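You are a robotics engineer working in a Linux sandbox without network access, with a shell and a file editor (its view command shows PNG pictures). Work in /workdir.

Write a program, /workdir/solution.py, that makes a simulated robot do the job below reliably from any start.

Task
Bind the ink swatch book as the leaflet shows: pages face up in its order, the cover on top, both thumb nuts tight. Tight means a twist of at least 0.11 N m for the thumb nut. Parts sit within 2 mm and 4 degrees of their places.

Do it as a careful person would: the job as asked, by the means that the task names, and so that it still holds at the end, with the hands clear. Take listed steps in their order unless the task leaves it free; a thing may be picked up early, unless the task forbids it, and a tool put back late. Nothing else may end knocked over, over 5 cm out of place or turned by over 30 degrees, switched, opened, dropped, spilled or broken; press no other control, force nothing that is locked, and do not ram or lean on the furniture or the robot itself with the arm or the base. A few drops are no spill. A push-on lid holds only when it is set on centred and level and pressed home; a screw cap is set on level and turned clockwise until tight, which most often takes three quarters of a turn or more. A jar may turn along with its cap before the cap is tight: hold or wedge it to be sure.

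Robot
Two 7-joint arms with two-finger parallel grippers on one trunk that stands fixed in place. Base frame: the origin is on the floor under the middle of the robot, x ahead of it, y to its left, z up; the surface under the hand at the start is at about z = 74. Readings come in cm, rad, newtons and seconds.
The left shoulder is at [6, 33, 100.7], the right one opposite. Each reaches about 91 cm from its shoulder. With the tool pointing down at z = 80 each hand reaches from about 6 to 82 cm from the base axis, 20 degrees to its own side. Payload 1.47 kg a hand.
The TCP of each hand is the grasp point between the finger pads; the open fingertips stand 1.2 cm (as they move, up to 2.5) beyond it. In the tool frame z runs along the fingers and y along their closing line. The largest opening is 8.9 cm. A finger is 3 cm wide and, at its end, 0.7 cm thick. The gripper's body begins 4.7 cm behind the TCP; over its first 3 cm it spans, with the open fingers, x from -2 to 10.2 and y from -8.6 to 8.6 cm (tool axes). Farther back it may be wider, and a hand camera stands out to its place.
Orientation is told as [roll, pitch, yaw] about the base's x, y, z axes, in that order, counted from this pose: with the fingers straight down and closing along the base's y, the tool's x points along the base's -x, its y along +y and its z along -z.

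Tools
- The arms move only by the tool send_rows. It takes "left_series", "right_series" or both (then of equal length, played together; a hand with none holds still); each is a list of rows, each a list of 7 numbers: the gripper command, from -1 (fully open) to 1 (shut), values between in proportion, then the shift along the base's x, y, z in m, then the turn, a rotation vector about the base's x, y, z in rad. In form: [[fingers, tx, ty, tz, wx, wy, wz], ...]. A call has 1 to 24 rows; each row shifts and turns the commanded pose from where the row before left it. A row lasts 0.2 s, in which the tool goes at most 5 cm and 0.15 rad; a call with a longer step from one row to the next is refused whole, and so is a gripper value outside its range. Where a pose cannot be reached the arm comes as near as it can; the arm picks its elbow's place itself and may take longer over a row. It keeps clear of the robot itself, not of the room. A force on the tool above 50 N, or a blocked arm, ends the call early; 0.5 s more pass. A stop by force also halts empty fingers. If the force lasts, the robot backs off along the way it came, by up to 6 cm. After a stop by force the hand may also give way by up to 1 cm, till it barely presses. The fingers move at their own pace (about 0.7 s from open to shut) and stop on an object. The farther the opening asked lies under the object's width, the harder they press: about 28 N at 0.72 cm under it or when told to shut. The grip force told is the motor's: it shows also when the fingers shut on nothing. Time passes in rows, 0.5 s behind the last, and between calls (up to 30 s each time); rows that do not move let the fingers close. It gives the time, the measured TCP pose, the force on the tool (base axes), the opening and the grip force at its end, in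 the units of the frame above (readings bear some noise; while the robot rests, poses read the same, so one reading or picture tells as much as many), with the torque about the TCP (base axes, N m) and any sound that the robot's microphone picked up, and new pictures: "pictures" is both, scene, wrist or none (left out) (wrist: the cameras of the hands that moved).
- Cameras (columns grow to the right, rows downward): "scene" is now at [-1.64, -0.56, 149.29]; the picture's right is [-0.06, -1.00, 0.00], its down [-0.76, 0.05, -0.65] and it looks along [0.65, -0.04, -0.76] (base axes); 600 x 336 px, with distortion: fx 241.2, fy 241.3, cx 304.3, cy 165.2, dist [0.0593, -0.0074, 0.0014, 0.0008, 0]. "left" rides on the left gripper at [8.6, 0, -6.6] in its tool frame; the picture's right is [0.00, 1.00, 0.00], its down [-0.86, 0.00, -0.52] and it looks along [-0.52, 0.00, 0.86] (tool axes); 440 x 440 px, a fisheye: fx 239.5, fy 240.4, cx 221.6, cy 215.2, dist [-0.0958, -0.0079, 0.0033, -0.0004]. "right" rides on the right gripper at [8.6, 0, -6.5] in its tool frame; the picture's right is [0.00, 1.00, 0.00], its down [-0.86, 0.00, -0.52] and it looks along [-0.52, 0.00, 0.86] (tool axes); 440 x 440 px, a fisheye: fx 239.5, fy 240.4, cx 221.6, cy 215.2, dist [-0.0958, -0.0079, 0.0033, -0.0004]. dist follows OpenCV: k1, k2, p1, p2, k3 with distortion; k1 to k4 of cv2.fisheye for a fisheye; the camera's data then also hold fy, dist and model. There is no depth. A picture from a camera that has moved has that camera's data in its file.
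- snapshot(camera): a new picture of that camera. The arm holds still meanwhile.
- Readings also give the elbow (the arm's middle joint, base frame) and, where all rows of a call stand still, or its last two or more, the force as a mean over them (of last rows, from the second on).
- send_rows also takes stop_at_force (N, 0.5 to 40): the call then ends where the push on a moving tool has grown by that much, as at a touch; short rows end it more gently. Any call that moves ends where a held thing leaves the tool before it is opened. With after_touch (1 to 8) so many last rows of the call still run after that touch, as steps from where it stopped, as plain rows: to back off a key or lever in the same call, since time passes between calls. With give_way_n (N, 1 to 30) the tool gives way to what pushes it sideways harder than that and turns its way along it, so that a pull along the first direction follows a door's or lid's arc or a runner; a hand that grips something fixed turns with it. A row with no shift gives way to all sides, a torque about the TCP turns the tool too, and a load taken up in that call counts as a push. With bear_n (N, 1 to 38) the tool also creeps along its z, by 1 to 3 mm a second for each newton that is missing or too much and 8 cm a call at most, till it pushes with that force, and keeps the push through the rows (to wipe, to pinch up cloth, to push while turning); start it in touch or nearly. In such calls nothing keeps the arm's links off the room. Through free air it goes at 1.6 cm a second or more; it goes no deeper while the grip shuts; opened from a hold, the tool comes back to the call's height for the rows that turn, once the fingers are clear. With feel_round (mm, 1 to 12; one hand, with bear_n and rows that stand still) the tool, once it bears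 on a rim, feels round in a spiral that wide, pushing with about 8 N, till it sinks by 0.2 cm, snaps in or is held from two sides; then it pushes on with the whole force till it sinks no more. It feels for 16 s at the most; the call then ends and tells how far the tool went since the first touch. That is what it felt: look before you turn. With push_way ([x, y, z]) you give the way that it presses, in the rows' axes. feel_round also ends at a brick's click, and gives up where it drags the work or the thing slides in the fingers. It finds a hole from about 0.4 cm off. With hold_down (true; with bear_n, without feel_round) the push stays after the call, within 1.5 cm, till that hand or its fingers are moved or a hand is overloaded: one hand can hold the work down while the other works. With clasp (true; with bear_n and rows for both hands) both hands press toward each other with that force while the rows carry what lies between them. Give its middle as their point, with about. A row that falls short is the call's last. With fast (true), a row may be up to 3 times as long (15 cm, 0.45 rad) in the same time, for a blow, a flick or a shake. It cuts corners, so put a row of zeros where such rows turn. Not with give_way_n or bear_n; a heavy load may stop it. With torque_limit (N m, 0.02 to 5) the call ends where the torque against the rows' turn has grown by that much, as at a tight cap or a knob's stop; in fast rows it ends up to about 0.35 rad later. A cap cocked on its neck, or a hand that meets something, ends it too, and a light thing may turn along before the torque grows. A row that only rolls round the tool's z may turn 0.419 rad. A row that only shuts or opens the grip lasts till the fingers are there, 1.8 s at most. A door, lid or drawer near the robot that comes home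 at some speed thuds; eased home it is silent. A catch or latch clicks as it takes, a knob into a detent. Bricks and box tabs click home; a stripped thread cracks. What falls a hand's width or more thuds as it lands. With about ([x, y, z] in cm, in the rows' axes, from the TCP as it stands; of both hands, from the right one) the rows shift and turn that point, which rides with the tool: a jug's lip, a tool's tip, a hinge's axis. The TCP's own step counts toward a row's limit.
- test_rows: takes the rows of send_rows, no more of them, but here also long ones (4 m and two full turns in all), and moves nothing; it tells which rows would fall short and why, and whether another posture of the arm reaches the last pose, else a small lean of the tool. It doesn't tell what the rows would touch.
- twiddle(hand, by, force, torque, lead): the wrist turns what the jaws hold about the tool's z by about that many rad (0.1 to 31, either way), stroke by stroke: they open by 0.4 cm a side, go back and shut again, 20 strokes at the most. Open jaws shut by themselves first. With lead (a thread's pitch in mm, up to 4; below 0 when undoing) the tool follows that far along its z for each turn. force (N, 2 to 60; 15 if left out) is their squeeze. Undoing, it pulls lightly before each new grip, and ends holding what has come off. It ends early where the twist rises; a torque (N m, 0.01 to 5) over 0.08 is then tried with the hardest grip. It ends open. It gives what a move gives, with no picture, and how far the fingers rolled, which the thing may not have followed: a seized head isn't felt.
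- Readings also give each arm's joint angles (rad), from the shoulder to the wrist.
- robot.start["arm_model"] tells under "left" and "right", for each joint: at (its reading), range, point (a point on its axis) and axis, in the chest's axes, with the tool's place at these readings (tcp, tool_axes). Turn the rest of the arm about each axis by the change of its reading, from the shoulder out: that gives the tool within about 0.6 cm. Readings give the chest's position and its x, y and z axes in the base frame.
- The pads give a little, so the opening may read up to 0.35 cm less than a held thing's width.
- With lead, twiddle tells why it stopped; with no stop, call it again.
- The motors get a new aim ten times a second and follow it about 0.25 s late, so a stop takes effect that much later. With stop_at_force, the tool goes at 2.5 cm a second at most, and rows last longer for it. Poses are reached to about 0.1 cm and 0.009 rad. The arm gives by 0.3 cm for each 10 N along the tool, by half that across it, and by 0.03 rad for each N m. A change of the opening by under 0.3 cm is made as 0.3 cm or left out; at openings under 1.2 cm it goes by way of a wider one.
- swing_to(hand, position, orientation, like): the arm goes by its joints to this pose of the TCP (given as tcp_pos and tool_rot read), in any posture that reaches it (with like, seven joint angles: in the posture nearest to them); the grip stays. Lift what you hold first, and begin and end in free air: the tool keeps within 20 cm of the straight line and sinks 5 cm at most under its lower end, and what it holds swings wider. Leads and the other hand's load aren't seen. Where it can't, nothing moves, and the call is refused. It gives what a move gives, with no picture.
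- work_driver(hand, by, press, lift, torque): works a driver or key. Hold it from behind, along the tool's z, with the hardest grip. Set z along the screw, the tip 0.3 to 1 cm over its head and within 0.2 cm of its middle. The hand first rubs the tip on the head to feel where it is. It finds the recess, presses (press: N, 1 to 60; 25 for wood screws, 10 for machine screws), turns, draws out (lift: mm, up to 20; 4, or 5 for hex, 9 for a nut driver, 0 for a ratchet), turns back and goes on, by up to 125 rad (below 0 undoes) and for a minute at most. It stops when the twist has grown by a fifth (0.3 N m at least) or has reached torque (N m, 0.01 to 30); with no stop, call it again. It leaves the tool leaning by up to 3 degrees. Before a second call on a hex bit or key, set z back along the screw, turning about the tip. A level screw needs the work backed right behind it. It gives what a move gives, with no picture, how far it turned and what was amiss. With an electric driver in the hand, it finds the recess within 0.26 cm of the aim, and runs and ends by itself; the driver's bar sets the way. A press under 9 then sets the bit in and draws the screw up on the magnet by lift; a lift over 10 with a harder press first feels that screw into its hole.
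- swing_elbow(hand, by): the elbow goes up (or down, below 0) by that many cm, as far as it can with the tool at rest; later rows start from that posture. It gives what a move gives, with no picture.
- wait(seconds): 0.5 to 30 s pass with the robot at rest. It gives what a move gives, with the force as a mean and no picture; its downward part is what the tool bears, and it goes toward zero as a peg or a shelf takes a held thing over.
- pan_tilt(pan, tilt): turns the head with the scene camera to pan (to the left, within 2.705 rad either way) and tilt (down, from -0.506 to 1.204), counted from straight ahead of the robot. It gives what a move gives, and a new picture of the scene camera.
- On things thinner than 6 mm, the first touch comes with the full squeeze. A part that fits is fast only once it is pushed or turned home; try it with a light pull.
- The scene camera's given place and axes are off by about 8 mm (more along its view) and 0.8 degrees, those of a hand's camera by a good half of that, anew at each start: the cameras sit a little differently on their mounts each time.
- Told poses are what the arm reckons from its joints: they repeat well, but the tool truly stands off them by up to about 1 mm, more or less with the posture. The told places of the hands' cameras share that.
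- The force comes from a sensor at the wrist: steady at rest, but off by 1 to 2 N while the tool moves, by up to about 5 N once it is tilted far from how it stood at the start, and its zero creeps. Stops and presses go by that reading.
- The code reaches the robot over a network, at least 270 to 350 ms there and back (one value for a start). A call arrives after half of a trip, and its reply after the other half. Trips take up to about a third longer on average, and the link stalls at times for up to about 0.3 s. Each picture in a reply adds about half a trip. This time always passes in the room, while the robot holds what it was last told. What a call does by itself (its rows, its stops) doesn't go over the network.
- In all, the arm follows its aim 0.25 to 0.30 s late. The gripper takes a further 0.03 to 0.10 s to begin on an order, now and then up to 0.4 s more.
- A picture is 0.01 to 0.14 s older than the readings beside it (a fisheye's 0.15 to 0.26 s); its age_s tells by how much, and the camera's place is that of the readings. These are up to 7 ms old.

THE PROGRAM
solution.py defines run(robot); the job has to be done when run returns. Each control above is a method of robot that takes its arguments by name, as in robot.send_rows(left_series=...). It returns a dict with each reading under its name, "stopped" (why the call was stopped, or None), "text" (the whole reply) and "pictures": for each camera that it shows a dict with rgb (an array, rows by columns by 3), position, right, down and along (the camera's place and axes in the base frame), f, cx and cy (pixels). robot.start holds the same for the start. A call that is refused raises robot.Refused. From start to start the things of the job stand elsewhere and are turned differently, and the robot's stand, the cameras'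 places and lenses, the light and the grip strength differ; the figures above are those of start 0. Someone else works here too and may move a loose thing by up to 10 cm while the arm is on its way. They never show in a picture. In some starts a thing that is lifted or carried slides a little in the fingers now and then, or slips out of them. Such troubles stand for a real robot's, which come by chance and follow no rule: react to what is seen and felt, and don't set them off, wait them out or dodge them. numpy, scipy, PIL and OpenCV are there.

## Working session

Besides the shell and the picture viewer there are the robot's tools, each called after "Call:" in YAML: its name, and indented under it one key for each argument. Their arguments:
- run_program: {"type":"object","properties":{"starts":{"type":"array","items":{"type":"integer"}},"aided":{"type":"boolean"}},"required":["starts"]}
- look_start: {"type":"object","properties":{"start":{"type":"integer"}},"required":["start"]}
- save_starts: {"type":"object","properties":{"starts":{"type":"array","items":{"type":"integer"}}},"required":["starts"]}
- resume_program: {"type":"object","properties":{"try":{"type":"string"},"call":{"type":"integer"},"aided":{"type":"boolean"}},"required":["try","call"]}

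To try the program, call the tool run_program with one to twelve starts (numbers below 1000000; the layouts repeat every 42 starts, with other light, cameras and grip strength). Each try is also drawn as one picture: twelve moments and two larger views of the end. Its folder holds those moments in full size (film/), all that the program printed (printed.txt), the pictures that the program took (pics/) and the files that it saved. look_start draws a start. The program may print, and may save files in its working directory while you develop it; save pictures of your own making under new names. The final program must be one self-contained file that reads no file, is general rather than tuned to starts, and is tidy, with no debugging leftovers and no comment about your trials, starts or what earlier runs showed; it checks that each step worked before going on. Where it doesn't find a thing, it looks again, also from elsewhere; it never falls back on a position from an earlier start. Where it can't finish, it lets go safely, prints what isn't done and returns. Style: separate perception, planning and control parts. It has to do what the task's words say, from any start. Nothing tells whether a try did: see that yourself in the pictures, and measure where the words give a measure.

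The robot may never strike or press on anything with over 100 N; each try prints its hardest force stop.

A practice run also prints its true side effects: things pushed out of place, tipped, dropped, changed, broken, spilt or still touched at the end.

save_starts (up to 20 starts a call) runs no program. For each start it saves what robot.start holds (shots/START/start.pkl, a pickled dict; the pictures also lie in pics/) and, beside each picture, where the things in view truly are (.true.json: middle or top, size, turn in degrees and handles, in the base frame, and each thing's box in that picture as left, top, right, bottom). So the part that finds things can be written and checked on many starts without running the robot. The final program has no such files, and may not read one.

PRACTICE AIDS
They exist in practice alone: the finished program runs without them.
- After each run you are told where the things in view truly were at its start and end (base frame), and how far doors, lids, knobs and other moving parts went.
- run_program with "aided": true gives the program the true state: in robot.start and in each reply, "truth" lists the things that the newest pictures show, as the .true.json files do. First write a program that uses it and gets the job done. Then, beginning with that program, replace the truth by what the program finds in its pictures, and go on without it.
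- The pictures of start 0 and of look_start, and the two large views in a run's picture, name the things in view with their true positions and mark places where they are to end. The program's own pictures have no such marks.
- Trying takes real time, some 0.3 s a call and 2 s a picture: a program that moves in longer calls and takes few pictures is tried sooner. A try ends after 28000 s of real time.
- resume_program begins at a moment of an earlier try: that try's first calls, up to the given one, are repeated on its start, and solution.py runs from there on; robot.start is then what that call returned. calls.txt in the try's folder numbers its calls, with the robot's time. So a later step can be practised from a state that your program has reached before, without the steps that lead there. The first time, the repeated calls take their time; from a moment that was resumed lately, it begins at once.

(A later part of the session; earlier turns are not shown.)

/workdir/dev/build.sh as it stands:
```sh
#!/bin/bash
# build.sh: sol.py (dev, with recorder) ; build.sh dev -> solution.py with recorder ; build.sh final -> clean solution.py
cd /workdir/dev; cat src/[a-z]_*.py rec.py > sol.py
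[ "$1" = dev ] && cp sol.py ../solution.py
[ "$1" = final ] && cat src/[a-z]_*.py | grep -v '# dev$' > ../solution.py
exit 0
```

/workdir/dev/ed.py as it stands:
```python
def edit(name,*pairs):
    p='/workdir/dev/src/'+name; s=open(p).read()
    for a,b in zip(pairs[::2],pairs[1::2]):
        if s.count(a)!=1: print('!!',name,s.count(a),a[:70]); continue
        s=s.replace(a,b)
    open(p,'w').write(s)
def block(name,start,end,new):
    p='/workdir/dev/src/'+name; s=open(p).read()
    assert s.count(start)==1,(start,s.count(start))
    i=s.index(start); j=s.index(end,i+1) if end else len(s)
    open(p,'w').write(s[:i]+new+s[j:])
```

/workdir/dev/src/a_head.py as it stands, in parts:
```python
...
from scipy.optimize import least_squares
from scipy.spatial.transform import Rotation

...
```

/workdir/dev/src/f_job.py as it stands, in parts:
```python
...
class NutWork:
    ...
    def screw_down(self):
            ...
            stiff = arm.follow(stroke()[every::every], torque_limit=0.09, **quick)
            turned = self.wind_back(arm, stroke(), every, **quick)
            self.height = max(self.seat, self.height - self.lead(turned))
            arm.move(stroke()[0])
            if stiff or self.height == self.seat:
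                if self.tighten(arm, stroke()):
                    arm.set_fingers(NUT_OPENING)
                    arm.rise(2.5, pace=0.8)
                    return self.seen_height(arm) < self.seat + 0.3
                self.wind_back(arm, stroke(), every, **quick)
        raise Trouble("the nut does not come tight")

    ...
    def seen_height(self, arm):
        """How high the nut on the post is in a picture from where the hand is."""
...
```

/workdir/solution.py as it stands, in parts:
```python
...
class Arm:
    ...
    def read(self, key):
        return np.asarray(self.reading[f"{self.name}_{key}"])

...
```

```bash
cd /workdir/dev; cat src/b_see.py src/c_nut.py
```

```text
# =============================================================================
# Perception
# =============================================================================

# Points on the edges of a thing, the edges' directions, the way out of the surface
# that each edge bounds, that surface's colour, and the height of the wall under the edge.
Edges = namedtuple("Edges", "points tangents outward colours walls")


def tint(rgb):
    """Two log colour ratios and the log brightness."""
    red, green, blue = np.moveaxis(np.log(np.maximum(rgb, 0) + 6.0), -1, 0)
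    return np.stack([red - green, blue - green, (red + green + blue) / 3], -1)


def likeness(rgb, colour, slack=1.0):
    """From 0 to 1, how much pixels look like a colour in any shade."""
    apart = (tint(rgb) - tint(np.asarray(colour, float))) / (np.array([0.13, 0.2, 0.5]) * slack)
    return np.exp(-0.5 * np.sum(apart ** 2, -1))


def camera_pose(picture):
    """The told pose of a picture's camera in the base frame."""
    axes = np.column_stack([picture["right"], picture["down"], picture["along"]])
    return pose_of(picture["position"], rotation(rotation_vector(axes)))


class View:
    """A hand camera's fisheye picture with the place it was taken from."""

    def __init__(self, picture, board, mount, tool, opening):
        self.told = inverse(board) @ camera_pose(picture)
        self.focal = np.array([picture["f"], picture["fy"]])
        self.centre = np.array([picture["cx"], picture["cy"]])
        self.lens = np.r_[picture["dist"][::-1], 1.0]
        self.tool, self.opening = tool, opening
        self.rgb, self.gain = np.asarray(picture["rgb"], np.float32), 1.0
        self.remount(mount)
        self.balance(self.rgb[self.free > 0], COLOURS["table"])

    def remount(self, mount):
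        """Corrects the camera's told place and masks the rim and the gripper."""
        self.pose = self.told @ mount
        self.free = np.zeros(self.rgb.shape[:2], np.uint8)
        lit = cv2.medianBlur((self.rgb.max(-1) > 12).astype(np.uint8), 5)
        cv2.fillConvexPoly(self.free, cv2.convexHull(cv2.findNonZero(lit)), 1)
        for box in gripper_boxes(self.opening):
            corners = self.project(carry(self.tool, box)).round().astype(np.int32)
            cv2.fillConvexPoly(self.free, cv2.convexHull(corners), 0)
        self.free = cv2.erode(self.free, np.ones((7, 7), np.uint8), borderValue=0)

    def balance(self, samples, colour):
        gain = (np.array(colour) / np.maximum(np.median(samples, 0), 1)).astype(np.float32)
        self.rgb, self.gain = self.rgb * gain, self.gain * gain

    def balance_on_mat(self, board=np.eye(4)):
        spots = lattice(np.arange(-15, 12, 0.5), np.arange(-26, 26, 0.5), MAT_Z)
        rgb, seen = self.sample(carry(board, spots[(outside(FRAME, spots) > 1) & (outside(MAT, spots) < -0.7)]))
        if seen.sum() > 150:
            hues = tint(rgb[seen])[:, :2]
            spread = np.linalg.norm(hues - np.median(hues, 0), axis=1)
            self.balance(rgb[seen][spread <= np.median(spread)], COLOURS["mat"])

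    def project(self, points, pose=None):
        pose = self.pose if pose is None else pose
        local = (points - pose[:3, 3]) @ pose[:3, :3]
        angle = np.arctan2(np.hypot(local[..., 0], local[..., 1]), local[..., 2]).clip(0, 1.5)
        radius = angle * np.polyval(self.lens, angle ** 2)
        return unit(local[..., :2]) * radius[..., None] * self.focal + self.centre

    def at(self, pixels):
        """The colours at pixels, and which of them show the room."""
        shape = pixels.shape[:-1]
        table = pixels.reshape(shape[0], -1, 2).astype(np.float32)
        return (cv2.remap(self.rgb, table, None, cv2.INTER_LINEAR).reshape(*shape, 3),
                cv2.remap(self.free, table, None, cv2.INTER_NEAREST).reshape(shape) > 0)

    def sample(self, points):
        return self.at(self.project(points))

    def screened(self, points, screens):
        """Which points lie behind any of these flat things (pose, outline)."""
        hidden = np.zeros(points.shape[:-1], bool)
        for pose, outline in screens:
            eye, local = carry(inverse(pose), self.pose[:3, 3]), carry(inverse(pose), points)
            share = eye[2] / np.maximum(eye[2] - local[..., 2:], 1e-6)
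            hidden |= (local[..., 2] < 0) & (outside(outline, eye + share * (local - eye)) < 0)
        return hidden


# ---- Fitting known outlines to the edges in pictures

def rect_edges(rect, colour, z=0.0, hollow=False, wall=0.0, spacing=0.4):
    points, outward = [], []
    for normal, along, across, extent in ((X, Y, rect.depth, rect.length), (Y, X, rect.length, rect.depth)):
        for side, step in product((1, -1), np.linspace(-1, 1, max(4, int(extent / spacing)))):
            points.append([rect.x, 0, z] + side * normal * across / 2 + along * step * (extent / 2 - 0.25))
            outward.append(side * normal * (-1 if hollow else 1))
    return plane_edges(np.array(points), np.array(outward), colour, wall)


def plane_edges(points, outward, colour, wall):
    count = len(points)
    return Edges(points, np.cross(Z, outward), outward, np.tile(COLOURS[colour], (count, 1)), np.full(count, wall))


def joined(*parts):
    return Edges(*(np.concatenate(field) for field in zip(*parts)))


def sheet_edges(sheet):
    holes = [plane_edges(hole + HOLE_RADIUS * circle(10), -circle(10), sheet.name, 0.0) for hole in holes_of(sheet)]
    return joined(rect_edges(sheet.outline, sheet.name, wall=SHEET_THICKNESS), rect_edges(sheet.label, "paper"), *holes)


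FRAME_EDGES = rect_edges(FRAME, "wood", spacing=0.3)
EMPTY_FRAME_EDGES = joined(FRAME_EDGES, rect_edges(POCKET, "wood", hollow=True))
EMPTY_BOARD_EDGES = joined(EMPTY_FRAME_EDGES, rect_edges(MAT, "mat", MAT_Z, spacing=1.5))


class EdgeMatch:
    """Where one picture shows the edges of a thing, sought within `reach` pixels of a guess."""

    STEP, MARGIN = 0.5, 6

    def __init__(self, view, edges, pose, reach, screens=()):
        eye = carry(inverse(pose), view.pose[:3, 3])
        wall_in_sight = np.sum((eye - edges.points) * edges.outward, 1) > 0
        points = edges.points - np.outer(wall_in_sight * edges.walls / 2, Z)
        pixels, ahead, beyond = (view.project(carry(pose, points + 0.01 * way))
                                 for way in (0, edges.tangents, edges.outward))
        along = unit(ahead - pixels)
        normals = along[:, ::-1] * [1, -1]
        normals *= np.sign(np.sum(normals * (beyond - pixels), 1))[:, None]

        count = int(reach / self.STEP) + self.MARGIN
        offsets = np.arange(-count, count + 1) * self.STEP
        lines = pixels[:, None] + normals[:, None] * offsets[:, None]
        profile = np.mean([view.at(lines + side * along[:, None])[0] for side in (-1, 0, 1)], 0)
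        slope = np.linalg.norm(gaussian_filter1d(profile, 1.5, axis=1, order=1), axis=2) / self.STEP
        like = likeness(profile, edges.colours[:, None], slack=1.6)
        within, without = np.roll(like, self.MARGIN - 1, 1), np.roll(like, 1 - self.MARGIN, 1)
        before, after = np.roll(slope, 1, 1), np.roll(slope, -1, 1)
        score = np.sqrt(slope) * (within - without) * (slope > np.maximum(before, after)) * (slope > 2.5)
        score[:, np.abs(offsets) > reach] = 0
        best = np.arange(len(points)), score.argmax(1)
        bend = np.minimum(before[best] - 2 * slope[best] + after[best], -1e-6)
        offset = offsets[best[1]] + self.STEP * (before[best] - after[best]) / (2 * bend)

        in_sight = view.at(pixels)[1] & ~view.screened(carry(pose, points), screens)
        found = in_sight & (score[best] > 0.3)
        self.view, self.in_sight = view, in_sight.sum()
        self.points, self.normals = points[found], normals[found]
        self.pixels = (pixels + normals * offset[:, None])[found]

    def misses(self, pose, camera=None):
        return np.sum((self.view.project(carry(pose, self.points), camera) - self.pixels) * self.normals, 1)


def agreement(matches, pose):
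    """The share of the edge points in sight that lie on an edge in the pictures."""
    hits = sum(np.sum(np.abs(match.misses(pose)) < 1.0) for match in matches)
    return hits / max(sum(match.in_sight for match in matches), 25)


def robust_solution(misses, start):
    return least_squares(misses, start, loss="cauchy", f_scale=0.5, x_scale="jac", max_nfev=40).x


LEVEL = np.array([3, 3, 3, 1e-4, 1e-4, 1.0])
FREE = np.array([3, 3, 3, 0.3, 0.3, 1.0])


def fit_pose(views, edges, guess, leeway, reaches, screens=()):
    """Refines a pose, with this leeway along and about its axes; gives it and the agreement."""
    change = np.zeros(6)
    for reach in reaches:
        matches = [EdgeMatch(view, edges, guess @ nudge(change * leeway), reach, screens) for view in views]

        def misses(trial):
            pose = guess @ nudge(trial * leeway)
            return np.concatenate([match.misses(pose) * 2 / reach for match in matches] + [0.3 * trial])

        change = robust_solution(misses, change)
    pose = guess @ nudge(change * leeway)
    return pose, agreement(matches, pose)


def calibrate(views):
    """From views of the empty board: how the camera sits on its mount and where the board truly is."""
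    leeway = np.r_[LEVEL, 1, 1, 1, 0.02, 0.02, 0.02]
    sightings = [(view, find_frame([view], (12, 14), 0.04)) for view in views]
    matches = [EdgeMatch(view, EMPTY_BOARD_EDGES, pose, 2) for view, pose in sightings if pose is not None]
    if len(matches) < 3:
        raise Trouble("the binding frame shows in too few pictures")

    def unpack(trial):
        return nudge((trial * leeway)[6:]), nudge((trial * leeway)[:6])

    def misses(trial):
        mount, board = unpack(trial)
        return np.concatenate([m.misses(board, m.view.told @ mount) / softness for m in matches] + [0.3 * trial])

    change = np.zeros(12)
    for softness, reach in ((10, 5), (2, 3), (1, 2), (1, 2)):
        change = robust_solution(misses, change)
        mount, board = unpack(change)
        for view in views:
            view.remount(mount)
            view.balance_on_mat(board)
        matches = [EdgeMatch(view, EMPTY_BOARD_EDGES, board, reach) for view in views]
    if agreement(matches, board) < 0.6:
        raise Trouble("the pictures of the binding frame do not agree")
    return mount, board


def sighting_error(view, screens=()):
    """Where the board seems to be in a close picture; things near it seem off by as much."""
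    leeway = np.array([0.05, 0.05, 0.05, 1e-4, 1e-4, 0.005])
    board, quality = fit_pose([view], FRAME_EDGES, np.eye(4), leeway, (6, 3, 2), screens)
    return board if quality > 0.6 else np.eye(4)


# ---- Finding things in a map of the work surface

class SurfaceMap:
    """Pictures laid out flat on a level plane."""

    CELL = 0.25

    def __init__(self, views, centre, half_size, screens=()):
        xs, ys = (centre[k] + np.arange(-half_size[k], half_size[k], self.CELL) for k in (0, 1))
        self.points = lattice(xs, ys, centre[2])
        self.rgb = np.zeros(self.points.shape, np.float32)
        nearest = np.full(self.points.shape[:2], np.inf)
        for view in views:
            rgb, seen = view.sample(self.points)
            distance = np.linalg.norm(self.points - view.pose[:3, 3], axis=-1)
            better = seen & (distance < nearest) & ~view.screened(self.points, screens)
            self.rgb[better], nearest[better] = rgb[better], distance[better]
        self.seen = np.isfinite(nearest)

    def match(self, zones, yaws):
        """The best level pose of a pattern of zones (colour, rectangle, cut-out, weight), and its score."""
        steps = np.arange(-40, 41) * self.CELL
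        layers = {name: np.where(self.seen, likeness(self.rgb, COLOURS[name], 1.3), 0.2).astype(np.float32)
                  for name in {zone[0] for zone in zones}}
        best_pose, best_score = None, -np.inf
        for yaw in yaws:
            spots = lattice(steps, steps) @ rotation(yaw * Z)
            score = 0
            for name, rect, cut, weight in zones:
                kernel = np.clip(0.5 - outside(rect, spots) / self.CELL, 0, 1)
                if cut is not None:
                    kernel *= np.clip(0.5 + outside(cut, spots) / self.CELL, 0, 1)
                score = score + cv2.filter2D(layers[name], -1, kernel * weight / kernel.sum(),
                                             borderType=cv2.BORDER_CONSTANT)
            if score.max() > best_score:
                spot = self.points[np.unravel_index(score.argmax(), score.shape)]
                best_pose, best_score = pose_of(spot, rotation(yaw * Z)), score.max()
        return best_pose, best_score


def find_frame(views, half_size, yaw_range):
    """The pose of the empty binding frame, sought this far round where it is thought to be; or None."""
    zones = [("wood", FRAME, POCKET, 0.45), ("plate", POCKET, None, 0.35), ("mat", grown(FRAME, 1.2), FRAME, 0.2)]
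    yaws = np.linspace(-yaw_range, yaw_range, 3 + 2 * int(yaw_range / 0.075))
    guess, score = SurfaceMap(views, (0, 0, 0), half_size).match(zones, yaws)
    if score < 0.35:
        return None
    for view in views:
        view.balance_on_mat(guess)
    pose, quality = fit_pose(views, EMPTY_FRAME_EDGES, guess, LEVEL, reaches=(16, 8, 4, 2))
    return pose if quality > 0.6 else None


def find_sheet(views, sheet, centre, half_size, screens):
    """The pose of a face-up sheet, sought this far round a point at about its height; or None."""
    zones = [(sheet.name, sheet.outline, sheet.label, 0.65), ("paper", sheet.label, None, 0.35),
             (sheet.name, grown(sheet.outline, 0.8), sheet.outline, -0.3), (sheet.name, sheet.label, None, -0.2)]
    guess, score = SurfaceMap(views, centre, half_size, screens).match(zones, np.arange(72) * np.pi / 36)
    pose = track_sheet(views, sheet, guess) if score > 0.3 else None
    if pose is None or sheet.label.x != 0:
        return pose
    return spine_forward(views, sheet, pose)


def track_sheet(views, sheet, guess):
    """The pose of a sheet that is nearly where it is guessed to be, or None."""
    edges, label = sheet_edges(sheet), rect_edges(sheet.label, "paper")
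    rough = [fit_pose(views, part, guess, FREE, (reach, 8, 4))[0] for part, reach in ((label, 20), (edges, 12))]
    fits = [fit_pose(views, edges, start, FREE, (5, 3, 2)) for start in [guess] + rough]
    pose, quality = max(fits, key=lambda fit: fit[1])
    return pose if quality > 0.55 else None


def spine_forward(views, sheet, pose):
    """Of a pose and its half turn, the one whose holes lie where the pictures show them."""
    holes = np.concatenate([hole + 0.12 * circle(6) for hole in holes_of(sheet)])

    def card_at_holes(trial):
        samples = [view.sample(carry(trial, holes)) for view in views]
        return sum(np.where(seen, likeness(rgb, COLOURS[sheet.name], 1.5), 0.5).sum() for rgb, seen in samples)

    return min((pose, pose @ pose_of(axes=rotation(np.pi * Z))), key=card_at_holes)


def read_leaflet(view):
    """The pages from the bottom up, as the stripes of the leaflet's view from above show
    them, and the leaflet's pose; or None."""
    cell, face = 0.15, rotation(-LEAFLET_SLOPE * Y)
    pitch = round(STRIPE_WIDTH / cell)
    best_score, best = 0.4 ** len(PAGES), None
    for yaw in np.arange(-0.15, 0.16, 0.05):
        plane = pose_of((15, 0, TABLE_Z), rotation(yaw * Z) @ face)
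        points = carry(plane, lattice(np.arange(-4, 12, cell), np.arange(-40, 20, 0.5)))
        rgb, seen = view.sample(points)
        likes = np.array([likeness(rgb, COLOURS[name], 1.5) for name in [p.name for p in PAGES] + ["paper"]])
        shares = [cv2.blur(like * seen / (likes.sum(0) + 0.02), (21, 3)) for like in likes[:-1]]
        for order in permutations(range(len(PAGES))):
            score = np.prod([np.roll(shares[k], -row * pitch, 0) for row, k in enumerate(order)], 0)
            if score.max() > best_score:
                lowest = points[np.unravel_index(score.argmax(), score.shape)]
                best_score, best = score.max(), (order, lowest + 1.5 * STRIPE_WIDTH * plane[:3, 0])
    if best is None:
        return None
    order, stripes = best
    eye, offset = view.pose[:3, 3], face @ STRIPES_AT
    stripes = eye + (stripes - eye) * (TABLE_Z + offset[2] - eye[2]) / (stripes[2] - eye[2])
    return [PAGES[k] for k in order], pose_of(stripes - offset, face)

# ---- Thumb nuts

def brassiness(view, rgb):
    """From 0 to 1, how much pixels look like brass: yellower than wood or card, or glaring in all but blue."""
    redness, blueness, _ = np.moveaxis(tint(rgb), -1, 0)
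    red, green, blue = np.moveaxis(rgb / view.gain, -1, 0)
    glare = (red > 240) & (green > 232) & (blue < green - 16)
    return np.maximum(np.clip((-0.33 - blueness) / 0.2, 0, 1) * (redness < 0.6), glare)


def spot_nuts(views, screens):
    """Rough places of the nuts that the pictures show, each from the nearest picture."""
    steps = np.arange(-11, 12) * SurfaceMap.CELL
    radii = np.linalg.norm(lattice(steps, steps), axis=-1)
    disc, ring = radii < 0.9, np.abs(radii - 2.3) < 0.4
    sightings = []
    for view in views:
        surface = SurfaceMap([view], (BOARD.x, 0, 0), (32, 45), screens)
        share = cv2.filter2D(brassiness(view, surface.rgb) * surface.seen, -1, disc / disc.sum() - ring / ring.sum())
        count, labels = cv2.connectedComponents((share > 0.55).astype(np.uint8))
        blobs = (surface.points[labels == k] for k in range(1, count))
        sightings += [(np.linalg.norm(blob.mean(0) - view.pose[:3, 3]), blob.mean(0))
                      for blob in blobs if len(blob) > 8 and np.ptp(blob, axis=0).max() < 4]
    places = []
    for _, place in sorted(sightings, key=lambda sighting: sighting[0]):
        if all(np.linalg.norm(place - other) > 2 for other in places):
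            places.append(place)
    return places


class NutPatch:
    """The part of a picture round a nut, to compare with the silhouette of a pose."""

    HEAD = np.concatenate([NUT_RADIUS * circle(16) + side * NUT_HEAD / 2 * Z for side in (1, -1)])
    COLLAR = np.concatenate([COLLAR_RADIUS * circle(12) - depth * Z for depth in (0, NUT_FOOT)])
    FACES = ((1, NUT_HEAD / 2), (-1, NUT_FOOT))
    RIM_LOSS = 0.7  # pixels of the rim that blur into the background

    def __init__(self, view, place, radius):
        half = int(radius * view.focal[0] / np.linalg.norm(place - view.pose[:3, 3]))
        steps = np.arange(-half, half + 1.0, 1.5)
        pixels = lattice(steps, steps)[..., :2] + view.project(place)
        rgb, seen = view.at(pixels)
        brass = brassiness(view, rgb) * seen
        solid = cv2.morphologyEx(brass, cv2.MORPH_CLOSE, cv2.getStructuringElement(cv2.MORPH_ELLIPSE, (11, 11)))
        brightness = rgb[..., 0] / (np.median(rgb[..., 0][brass > 0.5]) if np.any(brass > 0.5) else 255)
        dark = np.clip((0.8 - brightness) / 0.5, 0, 1) * (cv2.erode(solid, np.ones((5, 5))) > 0.5)
        self.view, self.pixels = view, pixels[seen].astype(np.float32)
        self.brass, self.dark = np.maximum(brass, dark)[seen], dark[seen]

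    def covered(self, points):
        hull = cv2.convexHull(self.view.project(points).astype(np.float32))[:, 0]
        normals = unit(np.roll(hull, -1, 0) - hull)[:, ::-1] * np.float32([1, -1])
        distance = (normals @ self.pixels.T - np.sum(normals * hull, 1)[:, None]).max(0)
        return np.clip(0.5 - (distance + self.RIM_LOSS) / 3, 0, 1)

    def silhouette(self, pose):
        return np.maximum(self.covered(carry(pose, self.HEAD)), self.covered(carry(pose, self.COLLAR)))

    def shows(self, pose):
        body = self.silhouette(pose)
        return body @ self.brass > max(60, 0.75 * body.sum())

    def misses(self, pose):
        eye = unit(carry(inverse(pose), self.view.pose[:3, 3]))
        side, height = self.FACES[int(eye[2] < 0)]
        bore = self.covered(carry(pose, HOLE_RADIUS * circle(10) + side * height * Z)) * min(1, 2 * abs(eye[2]))
        return np.concatenate([self.silhouette(pose) - self.brass, bore - self.dark])


def fit_nut(patches, guess, leeway):
    """Refines a nut's pose; gives it and the mismatch as a share of the brass in sight."""
    def misses(trial):
        pose = guess @ nudge((trial - 1) * leeway)
        return np.concatenate([patch.misses(pose) for patch in patches] + [2 * (trial - 1)])

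    result = least_squares(misses, np.ones(6), diff_step=0.01, max_nfev=12, ftol=1e-3)
    return guess @ nudge((result.x - 1) * leeway), 2 * result.cost / max(sum(p.brass.sum() for p in patches), 1)


def nut_patches(views, place, radius):
    return [patch for patch in (NutPatch(view, place, radius) for view in views) if patch.brass.sum() > 60]


def triangulate(views, spots):
    """The point nearest to the lines of sight from each camera to its spot."""
    eyes = np.array([view.pose[:3, 3] for view in views])
    across = [np.eye(3) - np.outer(ray, ray) for ray in unit(spots - eyes)]
    return np.linalg.solve(sum(across), sum(part @ eye for part, eye in zip(across, eyes)))


def measure_nut(views, spots):
    """The pose of the nut that close pictures show at these spots, however it lies; or None."""
    place = triangulate(views, spots)
    patches = nut_patches(views, place, 2.6)
    if len(patches) < 2:
        return None
    place = fit_nut(patches, pose_of(place), np.array([1, 1, 1, 0, 0, 0]))[0][:3, 3]
    patches = nut_patches(views, place, 1.7)
    if len(patches) < 2:
        return None
    tips = [0 * X, np.pi * X] + [angle * axis for angle in (0.8, 1.6) for axis in circle(6)] + list(2.4 * circle(3))
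    leeway = np.array([1, 1, 1, 1, 1, 0])
    fits = [fit_nut(patches, pose_of(place, rotation(tip)), leeway) for tip in tips]
    pose, mismatch = min(fits, key=lambda fit: fit[1])
    return pose if mismatch < 0.35 else None


def track_nut(view, guess, leeway):
    """Where a nut is that can only have shifted from a guess, this freely along its axes; or None."""
    patch = NutPatch(view, guess[:3, 3], 1.9)
    pose, _ = fit_nut([patch], guess, np.r_[leeway, 0, 0, 0])
    trace("track_nut", pose[:3, 3] - guess[:3, 3], _, patch.silhouette(pose) @ patch.brass / max(1, patch.silhouette(pose).sum()))  # dev
    return pose[:3, 3] if patch.shows(pose) else None
```

```bash
cd /workdir/dev; python3 - <<'E'
from ed import *
edit('f_job.py','return self.seen_height(arm) < self.seat + 0.3','return min(self.height, self.seen_height(arm)) < self.seat + 0.3')
E
./build.sh final; cd ..; awk 'length>120{print FILENAME": "FNR}' solution.py; python3 -m pyflakes solution.py 2>&1 | head; python3 -m pycodestyle --max-line-length=120 solution.py 2>&1 | head; python3 - <<'E'
import re,ast
s=open('/workdir/solution.py').read()
t=ast.parse(s)
names=set()
for n in ast.walk(t):
    if isinstance(n,(ast.FunctionDef,ast.ClassDef)): names.add(n.name)
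    if isinstance(n,ast.Name) and isinstance(n.ctx,ast.Store): names.add(n.id)
    if isinstance(n,ast.Attribute) and isinstance(n.ctx,ast.Store): names.add(n.attr)
    if isinstance(n,ast.alias): names.add(n.asname or n.name)
print([n for n in names if len(re.findall(r'\b'+n+r'\b',s))<2])
for f in ast.walk(t):
    if isinstance(f,ast.FunctionDef):
        st={n.id for n in ast.walk(f) if isinstance(n,ast.Name) and isinstance(n.ctx,ast.Store)}|{a.arg for a in f.args.args}
        ld={n.id for n in ast.walk(f) if isinstance(n,ast.Name) and isinstance(n.ctx,ast.Load)}
        if st-ld-{'_'}: print(f.name,st-ld)
for m in re.finditer(r'\n\n\n\n',s): print('blank',s[:m.start()].count('\n'))
for m in re.finditer(r'[^\n]\n\n?(def |class |# ====.*\n# [A-Z])',s): print('few blank',s[:m.start()].count('\n')+2, m.group(1)[:10])
E
```

```text
python3.13: No module named pyflakes
python3.13: No module named pycodestyle
['run']
few blank 17 # ========
few blank 177 def 
few blank 188 # ========
few blank 280 def 
few blank 413 class 
few blank 521 def 
```

```bash
cd /workdir/dev; sed -n '183,192p' ../solution.py; sed -i '1s/^/\n/' src/b_see.py src/c_nut.py; ./build.sh final; sed -n '183,192p;515,526p' ../solution.py; sed -i 's/^from scipy.spatial.transform import Rotation$/&\n/' src/a_head.py; ./build.sh final; head -24 ../solution.py; cp -r src old/src5
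```

```text
    body = [lattice(np.linspace(-2, 4, 4), np.linspace(-6, 6, 7), -4.5),
            lattice(np.linspace(4, 11, 5), np.linspace(-2.5, 2.5, 3), -4.5),
            lattice([12.0], [-2.5, 2.5], -8.0)]
    wrist = [6 * circle(8) - back * Z for back in (9, 15, 21, 28)]
    return np.concatenate([part.reshape(-1, 3) for part in fingers + body + wrist])

# =============================================================================
# Perception
# =============================================================================

    body = [lattice(np.linspace(-2, 4, 4), np.linspace(-6, 6, 7), -4.5),
            lattice(np.linspace(4, 11, 5), np.linspace(-2.5, 2.5, 3), -4.5),
            lattice([12.0], [-2.5, 2.5], -8.0)]
    wrist = [6 * circle(8) - back * Z for back in (9, 15, 21, 28)]
    return np.concatenate([part.reshape(-1, 3) for part in fingers + body + wrist])


# =============================================================================
# Perception
# =============================================================================
        return None
    order, stripes = best
    eye, offset = view.pose[:3, 3], face @ STRIPES_AT
    stripes = eye + (stripes - eye) * (TABLE_Z + offset[2] - eye[2]) / (stripes[2] - eye[2])
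    return [PAGES[k] for k in order], pose_of(stripes - offset, face)


# ---- Thumb nuts

def brassiness(view, rgb):
    """From 0 to 1, how much pixels look like brass: yellower than wood or card, or glaring in all but blue."""
    redness, blueness, _ = np.moveaxis(tint(rgb), -1, 0)
"""Binds the ink swatch book: pages and cover onto the posts, then both thumb nuts tight.

Lengths are in cm and angles in rad. Poses are 4 x 4 matrices in board axes unless said otherwise.
The file has five parts: known shapes, perception, planning, control and the job.
"""
from collections import namedtuple
from contextlib import suppress
from copy import copy
from functools import lru_cache
from itertools import permutations, product

import cv2
import numpy as np
from scipy.ndimage import gaussian_filter1d
from scipy.optimize import least_squares
from scipy.spatial.transform import Rotation


# =============================================================================
# Known shapes and geometry
# =============================================================================

Rect = namedtuple("Rect", "x depth length")  # middle along x, size along x, size along y
Sheet = namedtuple("Sheet", "name outline label")
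```

Call:
run_program:
  starts: [300,301,302,303,304,305,306,307,308,309,310,311]

```text
start 300: the program ran to its end; ended at 880 s after 458 calls; force stops 0; side effects: none; picture: runs/034_start300/film.png
truly, at the start (base frame, cm): green swatch page middle [67.1, -12.5, 75.8], turned -90.0 degrees; gold swatch page middle [51.9, -12.5, 75.8], turned -90.0 degrees; red swatch page middle [67.7, 23.5, 75.8], turned -90.0 degrees; blue swatch page middle [60.0, -12.5, 75.8], turned -90.0 degrees; swatch book cover middle [60.3, 23.5, 75.8], turned -90.0 degrees; thumb nut middle [54.0, 32.1, 75.4], turned 139.0 degrees; thumb nut middle [48.4, 3.9, 75.4], turned -74.0 degrees; binding board middle [61.5, 5.5, 74.8], turned -90.0 degrees; binding plate middle [63.5, 5.5, 76.1], turned -90.0 degrees
truly, at the end (base frame, cm): green swatch page middle [63.6, 5.6, 75.3], turned -90.0 degrees; gold swatch page middle [63.8, 5.6, 75.5], turned -90.0 degrees; red swatch page middle [64.2, 5.6, 75.8], turned -90.0 degrees; blue swatch page middle [64.4, 5.6, 76.0], turned -91.0 degrees; swatch book cover middle [64.8, 5.6, 76.2], turned -91.0 degrees; thumb nut middle [65.1, 10.1, 76.9], turned 104.0 degrees; thumb nut middle [65.0, 0.9, 76.9], turned -120.0 degrees; binding board middle [61.5, 5.5, 74.8], turned -90.0 degrees; binding plate middle [63.5, 5.5, 76.1], turned -91.0 degrees

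start 301: the program ran to its end; ended at 914 s after 457 calls; force stops 0; side effects: none; picture: runs/034_start301/film.png
truly, at the start (base frame, cm): green swatch page middle [67.1, -27.5, 75.8], turned -90.0 degrees; gold swatch page middle [51.9, -27.5, 75.8], turned -90.0 degrees; red swatch page middle [67.7, 8.5, 75.8], turned -90.0 degrees; blue swatch page middle [60.0, -27.5, 75.8], turned -90.0 degrees; swatch book cover middle [60.3, 8.5, 75.8], turned -90.0 degrees; thumb nut middle [50.1, 6.8, 75.4], turned -94.0 degrees; thumb nut middle [45.6, -7.8, 74.5], turned 161.0 degrees; binding board middle [61.5, -9.5, 74.8], turned -90.0 degrees; binding plate middle [63.5, -9.5, 76.1], turned -90.0 degrees
truly, at the end (base frame, cm): green swatch page middle [63.6, -9.5, 75.3], turned -91.0 degrees; gold swatch page middle [63.9, -9.5, 75.5], turned -90.0 degrees; red swatch page middle [64.2, -9.5, 75.8], turned -90.0 degrees; blue swatch page middle [64.5, -9.5, 76.0], turned -91.0 degrees; swatch book cover middle [64.8, -9.4, 76.2], turned -91.0 degrees; thumb nut middle [65.1, -4.9, 76.9], turned -151.0 degrees; thumb nut middle [65.0, -14.1, 76.9], turned 32.0 degrees; binding board middle [61.5, -9.5, 74.8], turned -90.0 degrees; binding plate middle [63.5, -9.5, 76.1], turned -90.0 degrees

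start 302: the program ran to its end; ended at 786 s after 401 calls; force stops 0; side effects: none; picture: runs/034_start302/film.png
truly, at the start (base frame, cm): green swatch page middle [67.1, -22.5, 75.8], turned -90.0 degrees; gold swatch page middle [51.9, -22.5, 75.8], turned -90.0 degrees; red swatch page middle [67.7, 13.5, 75.8], turned -90.0 degrees; blue swatch page middle [60.0, -22.5, 75.8], turned -90.0 degrees; swatch book cover middle [60.3, 13.5, 75.8], turned -90.0 degrees; thumb nut middle [56.5, -11.3, 75.4], turned -54.0 degrees; thumb nut middle [57.9, 23.8, 74.5], turned 165.0 degrees; binding board middle [61.5, -4.5, 74.8], turned -90.0 degrees; binding plate middle [63.5, -4.5, 76.1], turned -90.0 degrees
truly, at the end (base frame, cm): green swatch page middle [63.6, -4.5, 75.3], turned -90.0 degrees; gold swatch page middle [63.9, -4.5, 75.5], turned -91.0 degrees; red swatch page middle [64.2, -4.5, 75.8], turned -91.0 degrees; blue swatch page middle [64.5, -4.5, 76.0], turned -91.0 degrees; swatch book cover middle [64.9, -4.6, 76.2], turned -91.0 degrees; thumb nut middle [65.0, -9.1, 76.9], turned -95.0 degrees; thumb nut middle [65.1, 0.1, 76.9], turned 84.0 degrees; binding board middle [61.5, -4.5, 74.8], turned -90.0 degrees

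start 303: the program ran to its end; ended at 785 s after 392 calls; force stops 0; side effects: none; picture: runs/034_start303/film.png
truly, at the start (base frame, cm): green swatch page middle [67.1, -22.5, 75.8], turned -90.0 degrees; gold swatch page middle [51.9, -22.5, 75.8], turned -90.0 degrees; red swatch page middle [67.7, 13.5, 75.8], turned -90.0 degrees; blue swatch page middle [60.0, -22.5, 75.8], turned -90.0 degrees; swatch book cover middle [60.3, 13.5, 75.8], turned -90.0 degrees; thumb nut middle [69.0, 23.7, 75.0], turned -176.0 degrees; thumb nut middle [55.9, -13.3, 75.4], turned 93.0 degrees; binding board middle [61.5, -4.5, 74.8], turned -90.0 degrees; binding plate middle [63.5, -4.5, 76.1], turned -90.0 degrees
truly, at the end (base frame, cm): green swatch page middle [63.6, -4.5, 75.3], turned -91.0 degrees; gold swatch page middle [63.8, -4.5, 75.5], turned -90.0 degrees; red swatch page middle [64.2, -4.5, 75.8], turned -90.0 degrees; blue swatch page middle [64.5, -4.5, 76.0], turned -90.0 degrees; swatch book cover middle [64.7, -4.5, 76.2], turned -90.0 degrees; thumb nut middle [65.0, 0.1, 76.9], turned 12.0 degrees; thumb nut middle [65.0, -9.1, 76.9], turned 38.0 degrees; binding board middle [61.5, -4.5, 74.8], turned -90.0 degrees

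start 304: the program ran to its end; ended at 864 s after 447 calls; force stops 0; side effects: none; picture: runs/034_start304/film.png
truly, at the start (base frame, cm): green swatch page middle [72.1, -27.5, 75.8], turned -90.0 degrees; gold swatch page middle [56.9, -27.5, 75.8], turned -90.0 degrees; red swatch page middle [72.7, 8.5, 75.8], turned -90.0 degrees; blue swatch page middle [65.0, -27.5, 75.8], turned -90.0 degrees; swatch book cover middle [65.3, 8.5, 75.8], turned -90.0 degrees; thumb nut middle [51.8, -1.6, 74.9], turned 77.0 degrees; thumb nut middle [50.5, 14.8, 74.5], turned 142.0 degrees
truly, at the end (base frame, cm): green swatch page middle [68.6, -9.4, 75.3], turned -90.0 degrees; gold swatch page middle [68.9, -9.4, 75.5], turned -90.0 degrees; red swatch page middle [69.2, -9.4, 75.8], turned -90.0 degrees; blue swatch page middle [69.5, -9.4, 76.0], turned -90.0 degrees; swatch book cover middle [69.8, -9.4, 76.3], turned -90.0 degrees; thumb nut middle [70.0, -14.0, 76.9], turned -55.0 degrees; thumb nut middle [70.0, -4.8, 76.9], turned 113.0 degrees; binding board middle [66.5, -9.4, 74.8], turned -90.0 degrees; binding plate middle [68.5, -9.4, 76.1], turned -90.0 degrees

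start 305: the program ran to its end; ended at 677 s after 357 calls; force stops 0; side effects: none; picture: runs/034_start305/film.png
truly, at the start (base frame, cm): green swatch page middle [72.1, -17.5, 75.8], turned -90.0 degrees; gold swatch page middle [56.9, -17.5, 75.8], turned -90.0 degrees; red swatch page middle [72.7, 18.5, 75.8], turned -90.0 degrees; blue swatch page middle [65.0, -17.5, 75.8], turned -90.0 degrees; swatch book cover middle [65.3, 18.5, 75.8], turned -90.0 degrees; thumb nut middle [57.4, 26.3, 75.4], turned -111.0 degrees; thumb nut middle [56.0, -4.6, 75.4], turned -115.0 degrees; binding board middle [66.5, 0.5, 74.8], turned -90.0 degrees; binding plate middle [68.4, 0.5, 76.1], turned -90.0 degrees
truly, at the end (base frame, cm): green swatch page middle [68.6, 0.5, 75.3], turned -91.0 degrees; gold swatch page middle [68.9, 0.5, 75.5], turned -90.0 degrees; red swatch page middle [69.2, 0.5, 75.8], turned -90.0 degrees; blue swatch page middle [69.5, 0.5, 76.0], turned -90.0 degrees; swatch book cover middle [69.8, 0.4, 76.2], turned -90.0 degrees; thumb nut middle [70.0, 5.1, 76.9], turned -177.0 degrees

start 306: the program ran to its end; ended at 1257 s after 580 calls; force stops 0; side effects: none; picture: runs/034_start306/film.png
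truly, at the start (base frame, cm): green swatch page middle [72.1, -22.5, 75.8], turned -90.0 degrees; gold swatch page middle [56.9, -22.5, 75.8], turned -90.0 degrees; red swatch page middle [72.7, 13.5, 75.8], turned -90.0 degrees; blue swatch page middle [65.0, -22.5, 75.8], turned -90.0 degrees; swatch book cover middle [65.3, 13.5, 75.8], turned -90.0 degrees; thumb nut middle [58.5, -10.1, 75.4], turned 94.0 degrees; thumb nut middle [51.0, -19.6, 74.5], turned 62.0 degrees; binding board middle [66.5, -4.5, 74.8], turned -90.0 degrees; binding plate middle [68.5, -4.5, 76.1], turned -90.0 degrees
truly, at the end (base frame, cm): green swatch page middle [68.6, -4.5, 75.3], turned -90.0 degrees; gold swatch page middle [68.9, -4.5, 75.5], turned -90.0 degrees; red swatch page middle [69.2, -4.5, 75.8], turned -90.0 degrees; blue swatch page middle [69.4, -4.5, 76.0], turned -90.0 degrees; swatch book cover middle [69.8, -4.5, 76.2], turned -90.0 degrees; thumb nut middle [70.0, 0.1, 76.9], turned 40.0 degrees; thumb nut middle [50.9, -19.0, 74.5], turned 61.0 degrees
Stopped, as the fingers missed. Not done: the right nut is not tight.

start 307: the program ran to its end; ended at 744 s after 363 calls; force stops 0; side effects: none; picture: runs/034_start307/film.png
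truly, at the start (base frame, cm): green swatch page middle [72.1, -27.5, 75.8], turned -90.0 degrees; gold swatch page middle [56.9, -27.5, 75.8], turned -90.0 degrees; red swatch page middle [72.7, 8.5, 75.8], turned -90.0 degrees; blue swatch page middle [65.0, -27.5, 75.8], turned -90.0 degrees; swatch book cover middle [65.3, 8.5, 75.8], turned -90.0 degrees; thumb nut middle [59.6, 5.3, 75.4], turned -142.0 degrees; thumb nut middle [61.3, 19.1, 74.5], turned -22.0 degrees
truly, at the end (base frame, cm): green swatch page middle [68.6, -9.5, 75.3], turned -90.0 degrees; gold swatch page middle [68.9, -9.5, 75.5], turned -90.0 degrees; red swatch page middle [69.2, -9.6, 75.8], turned -90.0 degrees; blue swatch page middle [69.5, -9.5, 76.0], turned -91.0 degrees; swatch book cover middle [69.8, -9.5, 76.2], turned -91.0 degrees; thumb nut middle [70.0, -14.1, 76.9], turned 146.0 degrees; thumb nut middle [70.0, -4.9, 76.9], turned 45.0 degrees; binding board middle [66.5, -9.5, 74.8], turned -90.0 degrees; binding plate middle [68.4, -9.5, 76.1], turned -91.0 degrees

start 308: the program ran to its end; ended at 804 s after 413 calls; force stops 0; side effects: none; picture: runs/034_start308/film.png
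truly, at the start (base frame, cm): green swatch page middle [67.1, -17.5, 75.8], turned -90.0 degrees; gold swatch page middle [51.9, -17.5, 75.8], turned -90.0 degrees; red swatch page middle [67.7, 18.5, 75.8], turned -90.0 degrees; blue swatch page middle [60.0, -17.5, 75.8], turned -90.0 degrees; swatch book cover middle [60.3, 18.5, 75.8], turned -90.0 degrees; thumb nut middle [50.9, 7.3, 75.4], turned -22.0 degrees; thumb nut middle [76.5, 23.6, 75.0], turned 92.0 degrees; binding board middle [61.5, 0.5, 74.8], turned -90.0 degrees; binding plate middle [63.4, 0.5, 76.1], turned -90.0 degrees
truly, at the end (base frame, cm): green swatch page middle [63.6, 0.6, 75.3], turned -90.0 degrees; gold swatch page middle [63.9, 0.6, 75.5], turned -90.0 degrees; red swatch page middle [64.2, 0.6, 75.8], turned -90.0 degrees; blue swatch page middle [64.6, 0.6, 76.0], turned -90.0 degrees; swatch book cover middle [64.8, 0.5, 76.3], turned -90.0 degrees; thumb nut middle [65.0, -4.1, 76.9], turned -84.0 degrees; thumb nut middle [65.1, 5.1, 76.9], turned 106.0 degrees

start 309: the program ran to its end; ended at 852 s after 469 calls; force stops 0; side effects: none; picture: runs/034_start309/film.png
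truly, at the start (base frame, cm): green swatch page middle [67.1, -12.5, 75.8], turned -90.0 degrees; gold swatch page middle [51.9, -12.5, 75.8], turned -90.0 degrees; red swatch page middle [67.7, 23.5, 75.8], turned -90.0 degrees; blue swatch page middle [60.0, -12.5, 75.8], turned -90.0 degrees; swatch book cover middle [60.3, 23.5, 75.8], turned -90.0 degrees; thumb nut middle [50.1, 29.5, 75.4], turned 100.0 degrees; thumb nut middle [53.0, 4.5, 75.4], turned -23.0 degrees; binding board middle [61.5, 5.5, 74.8], turned -90.0 degrees; binding plate middle [63.4, 5.5, 76.1], turned -90.0 degrees
truly, at the end (base frame, cm): green swatch page middle [63.6, 5.6, 75.3], turned -90.0 degrees; gold swatch page middle [63.9, 5.5, 75.5], turned -90.0 degrees; red swatch page middle [64.2, 5.5, 75.8], turned -90.0 degrees; blue swatch page middle [64.4, 5.6, 76.0], turned -90.0 degrees; swatch book cover middle [64.8, 5.5, 76.2], turned -91.0 degrees; thumb nut middle [65.0, 10.1, 76.9], turned 120.0 degrees; thumb nut middle [65.0, 0.9, 76.9], turned -98.0 degrees; binding board middle [61.5, 5.5, 74.8], turned -90.0 degrees; binding plate middle [63.4, 5.5, 76.1], turned -91.0 degrees

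start 310: the program ran to its end; ended at 747 s after 391 calls; force stops 0; side effects: none; picture: runs/034_start310/film.png
truly, at the start (base frame, cm): green swatch page middle [67.1, -22.5, 75.8], turned -90.0 degrees; gold swatch page middle [51.9, -22.5, 75.8], turned -90.0 degrees; red swatch page middle [67.7, 13.5, 75.8], turned -90.0 degrees; blue swatch page middle [60.0, -22.5, 75.8], turned -90.0 degrees; swatch book cover middle [60.3, 13.5, 75.8], turned -90.0 degrees; thumb nut middle [50.0, -12.6, 75.4], turned -88.0 degrees; thumb nut middle [72.2, 23.7, 74.5], turned 170.0 degrees; binding board middle [61.5, -4.5, 74.8], turned -90.0 degrees; binding plate middle [63.5, -4.5, 76.1], turned -90.0 degrees
truly, at the end (base frame, cm): green swatch page middle [63.6, -4.5, 75.3], turned -90.0 degrees; gold swatch page middle [63.9, -4.5, 75.5], turned -91.0 degrees; red swatch page middle [64.2, -4.5, 75.8], turned -91.0 degrees; blue swatch page middle [64.5, -4.5, 76.0], turned -91.0 degrees; swatch book cover middle [64.8, -4.5, 76.2], turned -91.0 degrees; thumb nut middle [65.0, -9.1, 76.9], turned -138.0 degrees; thumb nut middle [65.0, 0.1, 76.9], turned 101.0 degrees; binding board middle [61.5, -4.5, 74.8], turned -90.0 degrees; binding plate middle [63.5, -4.5, 76.1], turned -91.0 degrees

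start 311: the program ran to its end; ended at 731 s after 367 calls; force stops 0; side effects: none; picture: runs/034_start311/film.png
truly, at the start (base frame, cm): green swatch page middle [72.1, -17.5, 75.8], turned -90.0 degrees; gold swatch page middle [56.9, -17.5, 75.8], turned -90.0 degrees; red swatch page middle [72.7, 18.5, 75.8], turned -90.0 degrees; blue swatch page middle [65.0, -17.5, 75.8], turned -90.0 degrees; swatch book cover middle [65.3, 18.5, 75.8], turned -90.0 degrees; thumb nut middle [56.1, 19.3, 75.4], turned -91.0 degrees; thumb nut middle [57.2, -4.6, 75.4], turned 89.0 degrees; binding board middle [66.5, 0.5, 74.8], turned -90.0 degrees; binding plate middle [68.4, 0.5, 76.1], turned -90.0 degrees
truly, at the end (base frame, cm): green swatch page middle [68.6, 0.6, 75.3], turned -90.0 degrees; gold swatch page middle [68.9, 0.5, 75.5], turned -91.0 degrees; red swatch page middle [69.2, 0.5, 75.8], turned -90.0 degrees; blue swatch page middle [69.4, 0.6, 76.0], turned -90.0 degrees; swatch book cover middle [69.8, 0.5, 76.2], turned -90.0 degrees; thumb nut middle [70.1, 5.2, 76.9], turned -162.0 degrees; thumb nut middle [70.0, -4.0, 76.9], turned 22.0 degrees
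```

```bash
cd /workdir; ls runs | tail -30; ls runs/034_start306 runs/034_start306/pics | head -100; cat runs/034_start306/printed.txt; wc -l solution.py dev/src/*
```

```text
027_start143
028_start143
029_start143
030_start143
031_start143
032_start143
033_start149
033_start150
033_start152
033_start153
033_start154
033_start155
033_start156
033_start157
033_start158
033_start159
033_start185
033_start209
034_start300
034_start301
034_start302
034_start303
034_start304
034_start305
034_start306
034_start307
034_start308
034_start309
034_start310
034_start311
runs/034_start306:
calls.txt
film
film.png
pics
printed.txt
solution.py

runs/034_start306/pics:
000_left.json
000_left.png
000_right.json
000_right.png
000_scene.json
000_scene.png
005_left.json
005_left.png
009_left.json
009_left.png
011_left.json
011_left.png
014_left.json
014_left.png
016_left.json
016_left.png
019_left.json
019_left.png
021_left.json
021_left.png
025_left.json
025_left.png
028_left.json
028_left.png
030_left.json
030_left.png
033_left.json
033_left.png
035_left.json
035_left.png
042_left.json
042_left.png
048_right.json
048_right.png
051_right.json
051_right.png
053_right.json
053_right.png
056_right.json
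056_right.png
058_right.json
058_right.png
061_right.json
061_right.png
064_right.json
064_right.png
066_right.json
066_right.png
068_right.json
068_right.png
071_right.json
071_right.png
078_right.json
078_right.png
083_right.json
083_right.png
085_right.json
085_right.png
090_right.json
090_right.png
098_right.json
098_right.png
102_right.json
102_right.png
107_right.json
107_right.png
110_right.json
110_right.png
112_right.json
112_right.png
117_right.json
117_right.png
125_right.json
125_right.png
128_right.json
128_right.png
134_right.json
134_right.png
137_left.json
137_left.png
140_left.json
140_left.png
144_left.json
144_left.png
156_left.json
156_left.png
160_left.json
160_left.png
165_left.json
165_left.png
169_right.json
Stopped, as the fingers missed. Not done: the right nut is not tight.
  1637 solution.py
   188 dev/src/a_head.py
   332 dev/src/b_see.py
   116 dev/src/c_nut.py
   322 dev/src/d_plan.py
   154 dev/src/e_arm.py
   542 dev/src/f_job.py
  3291 total
```

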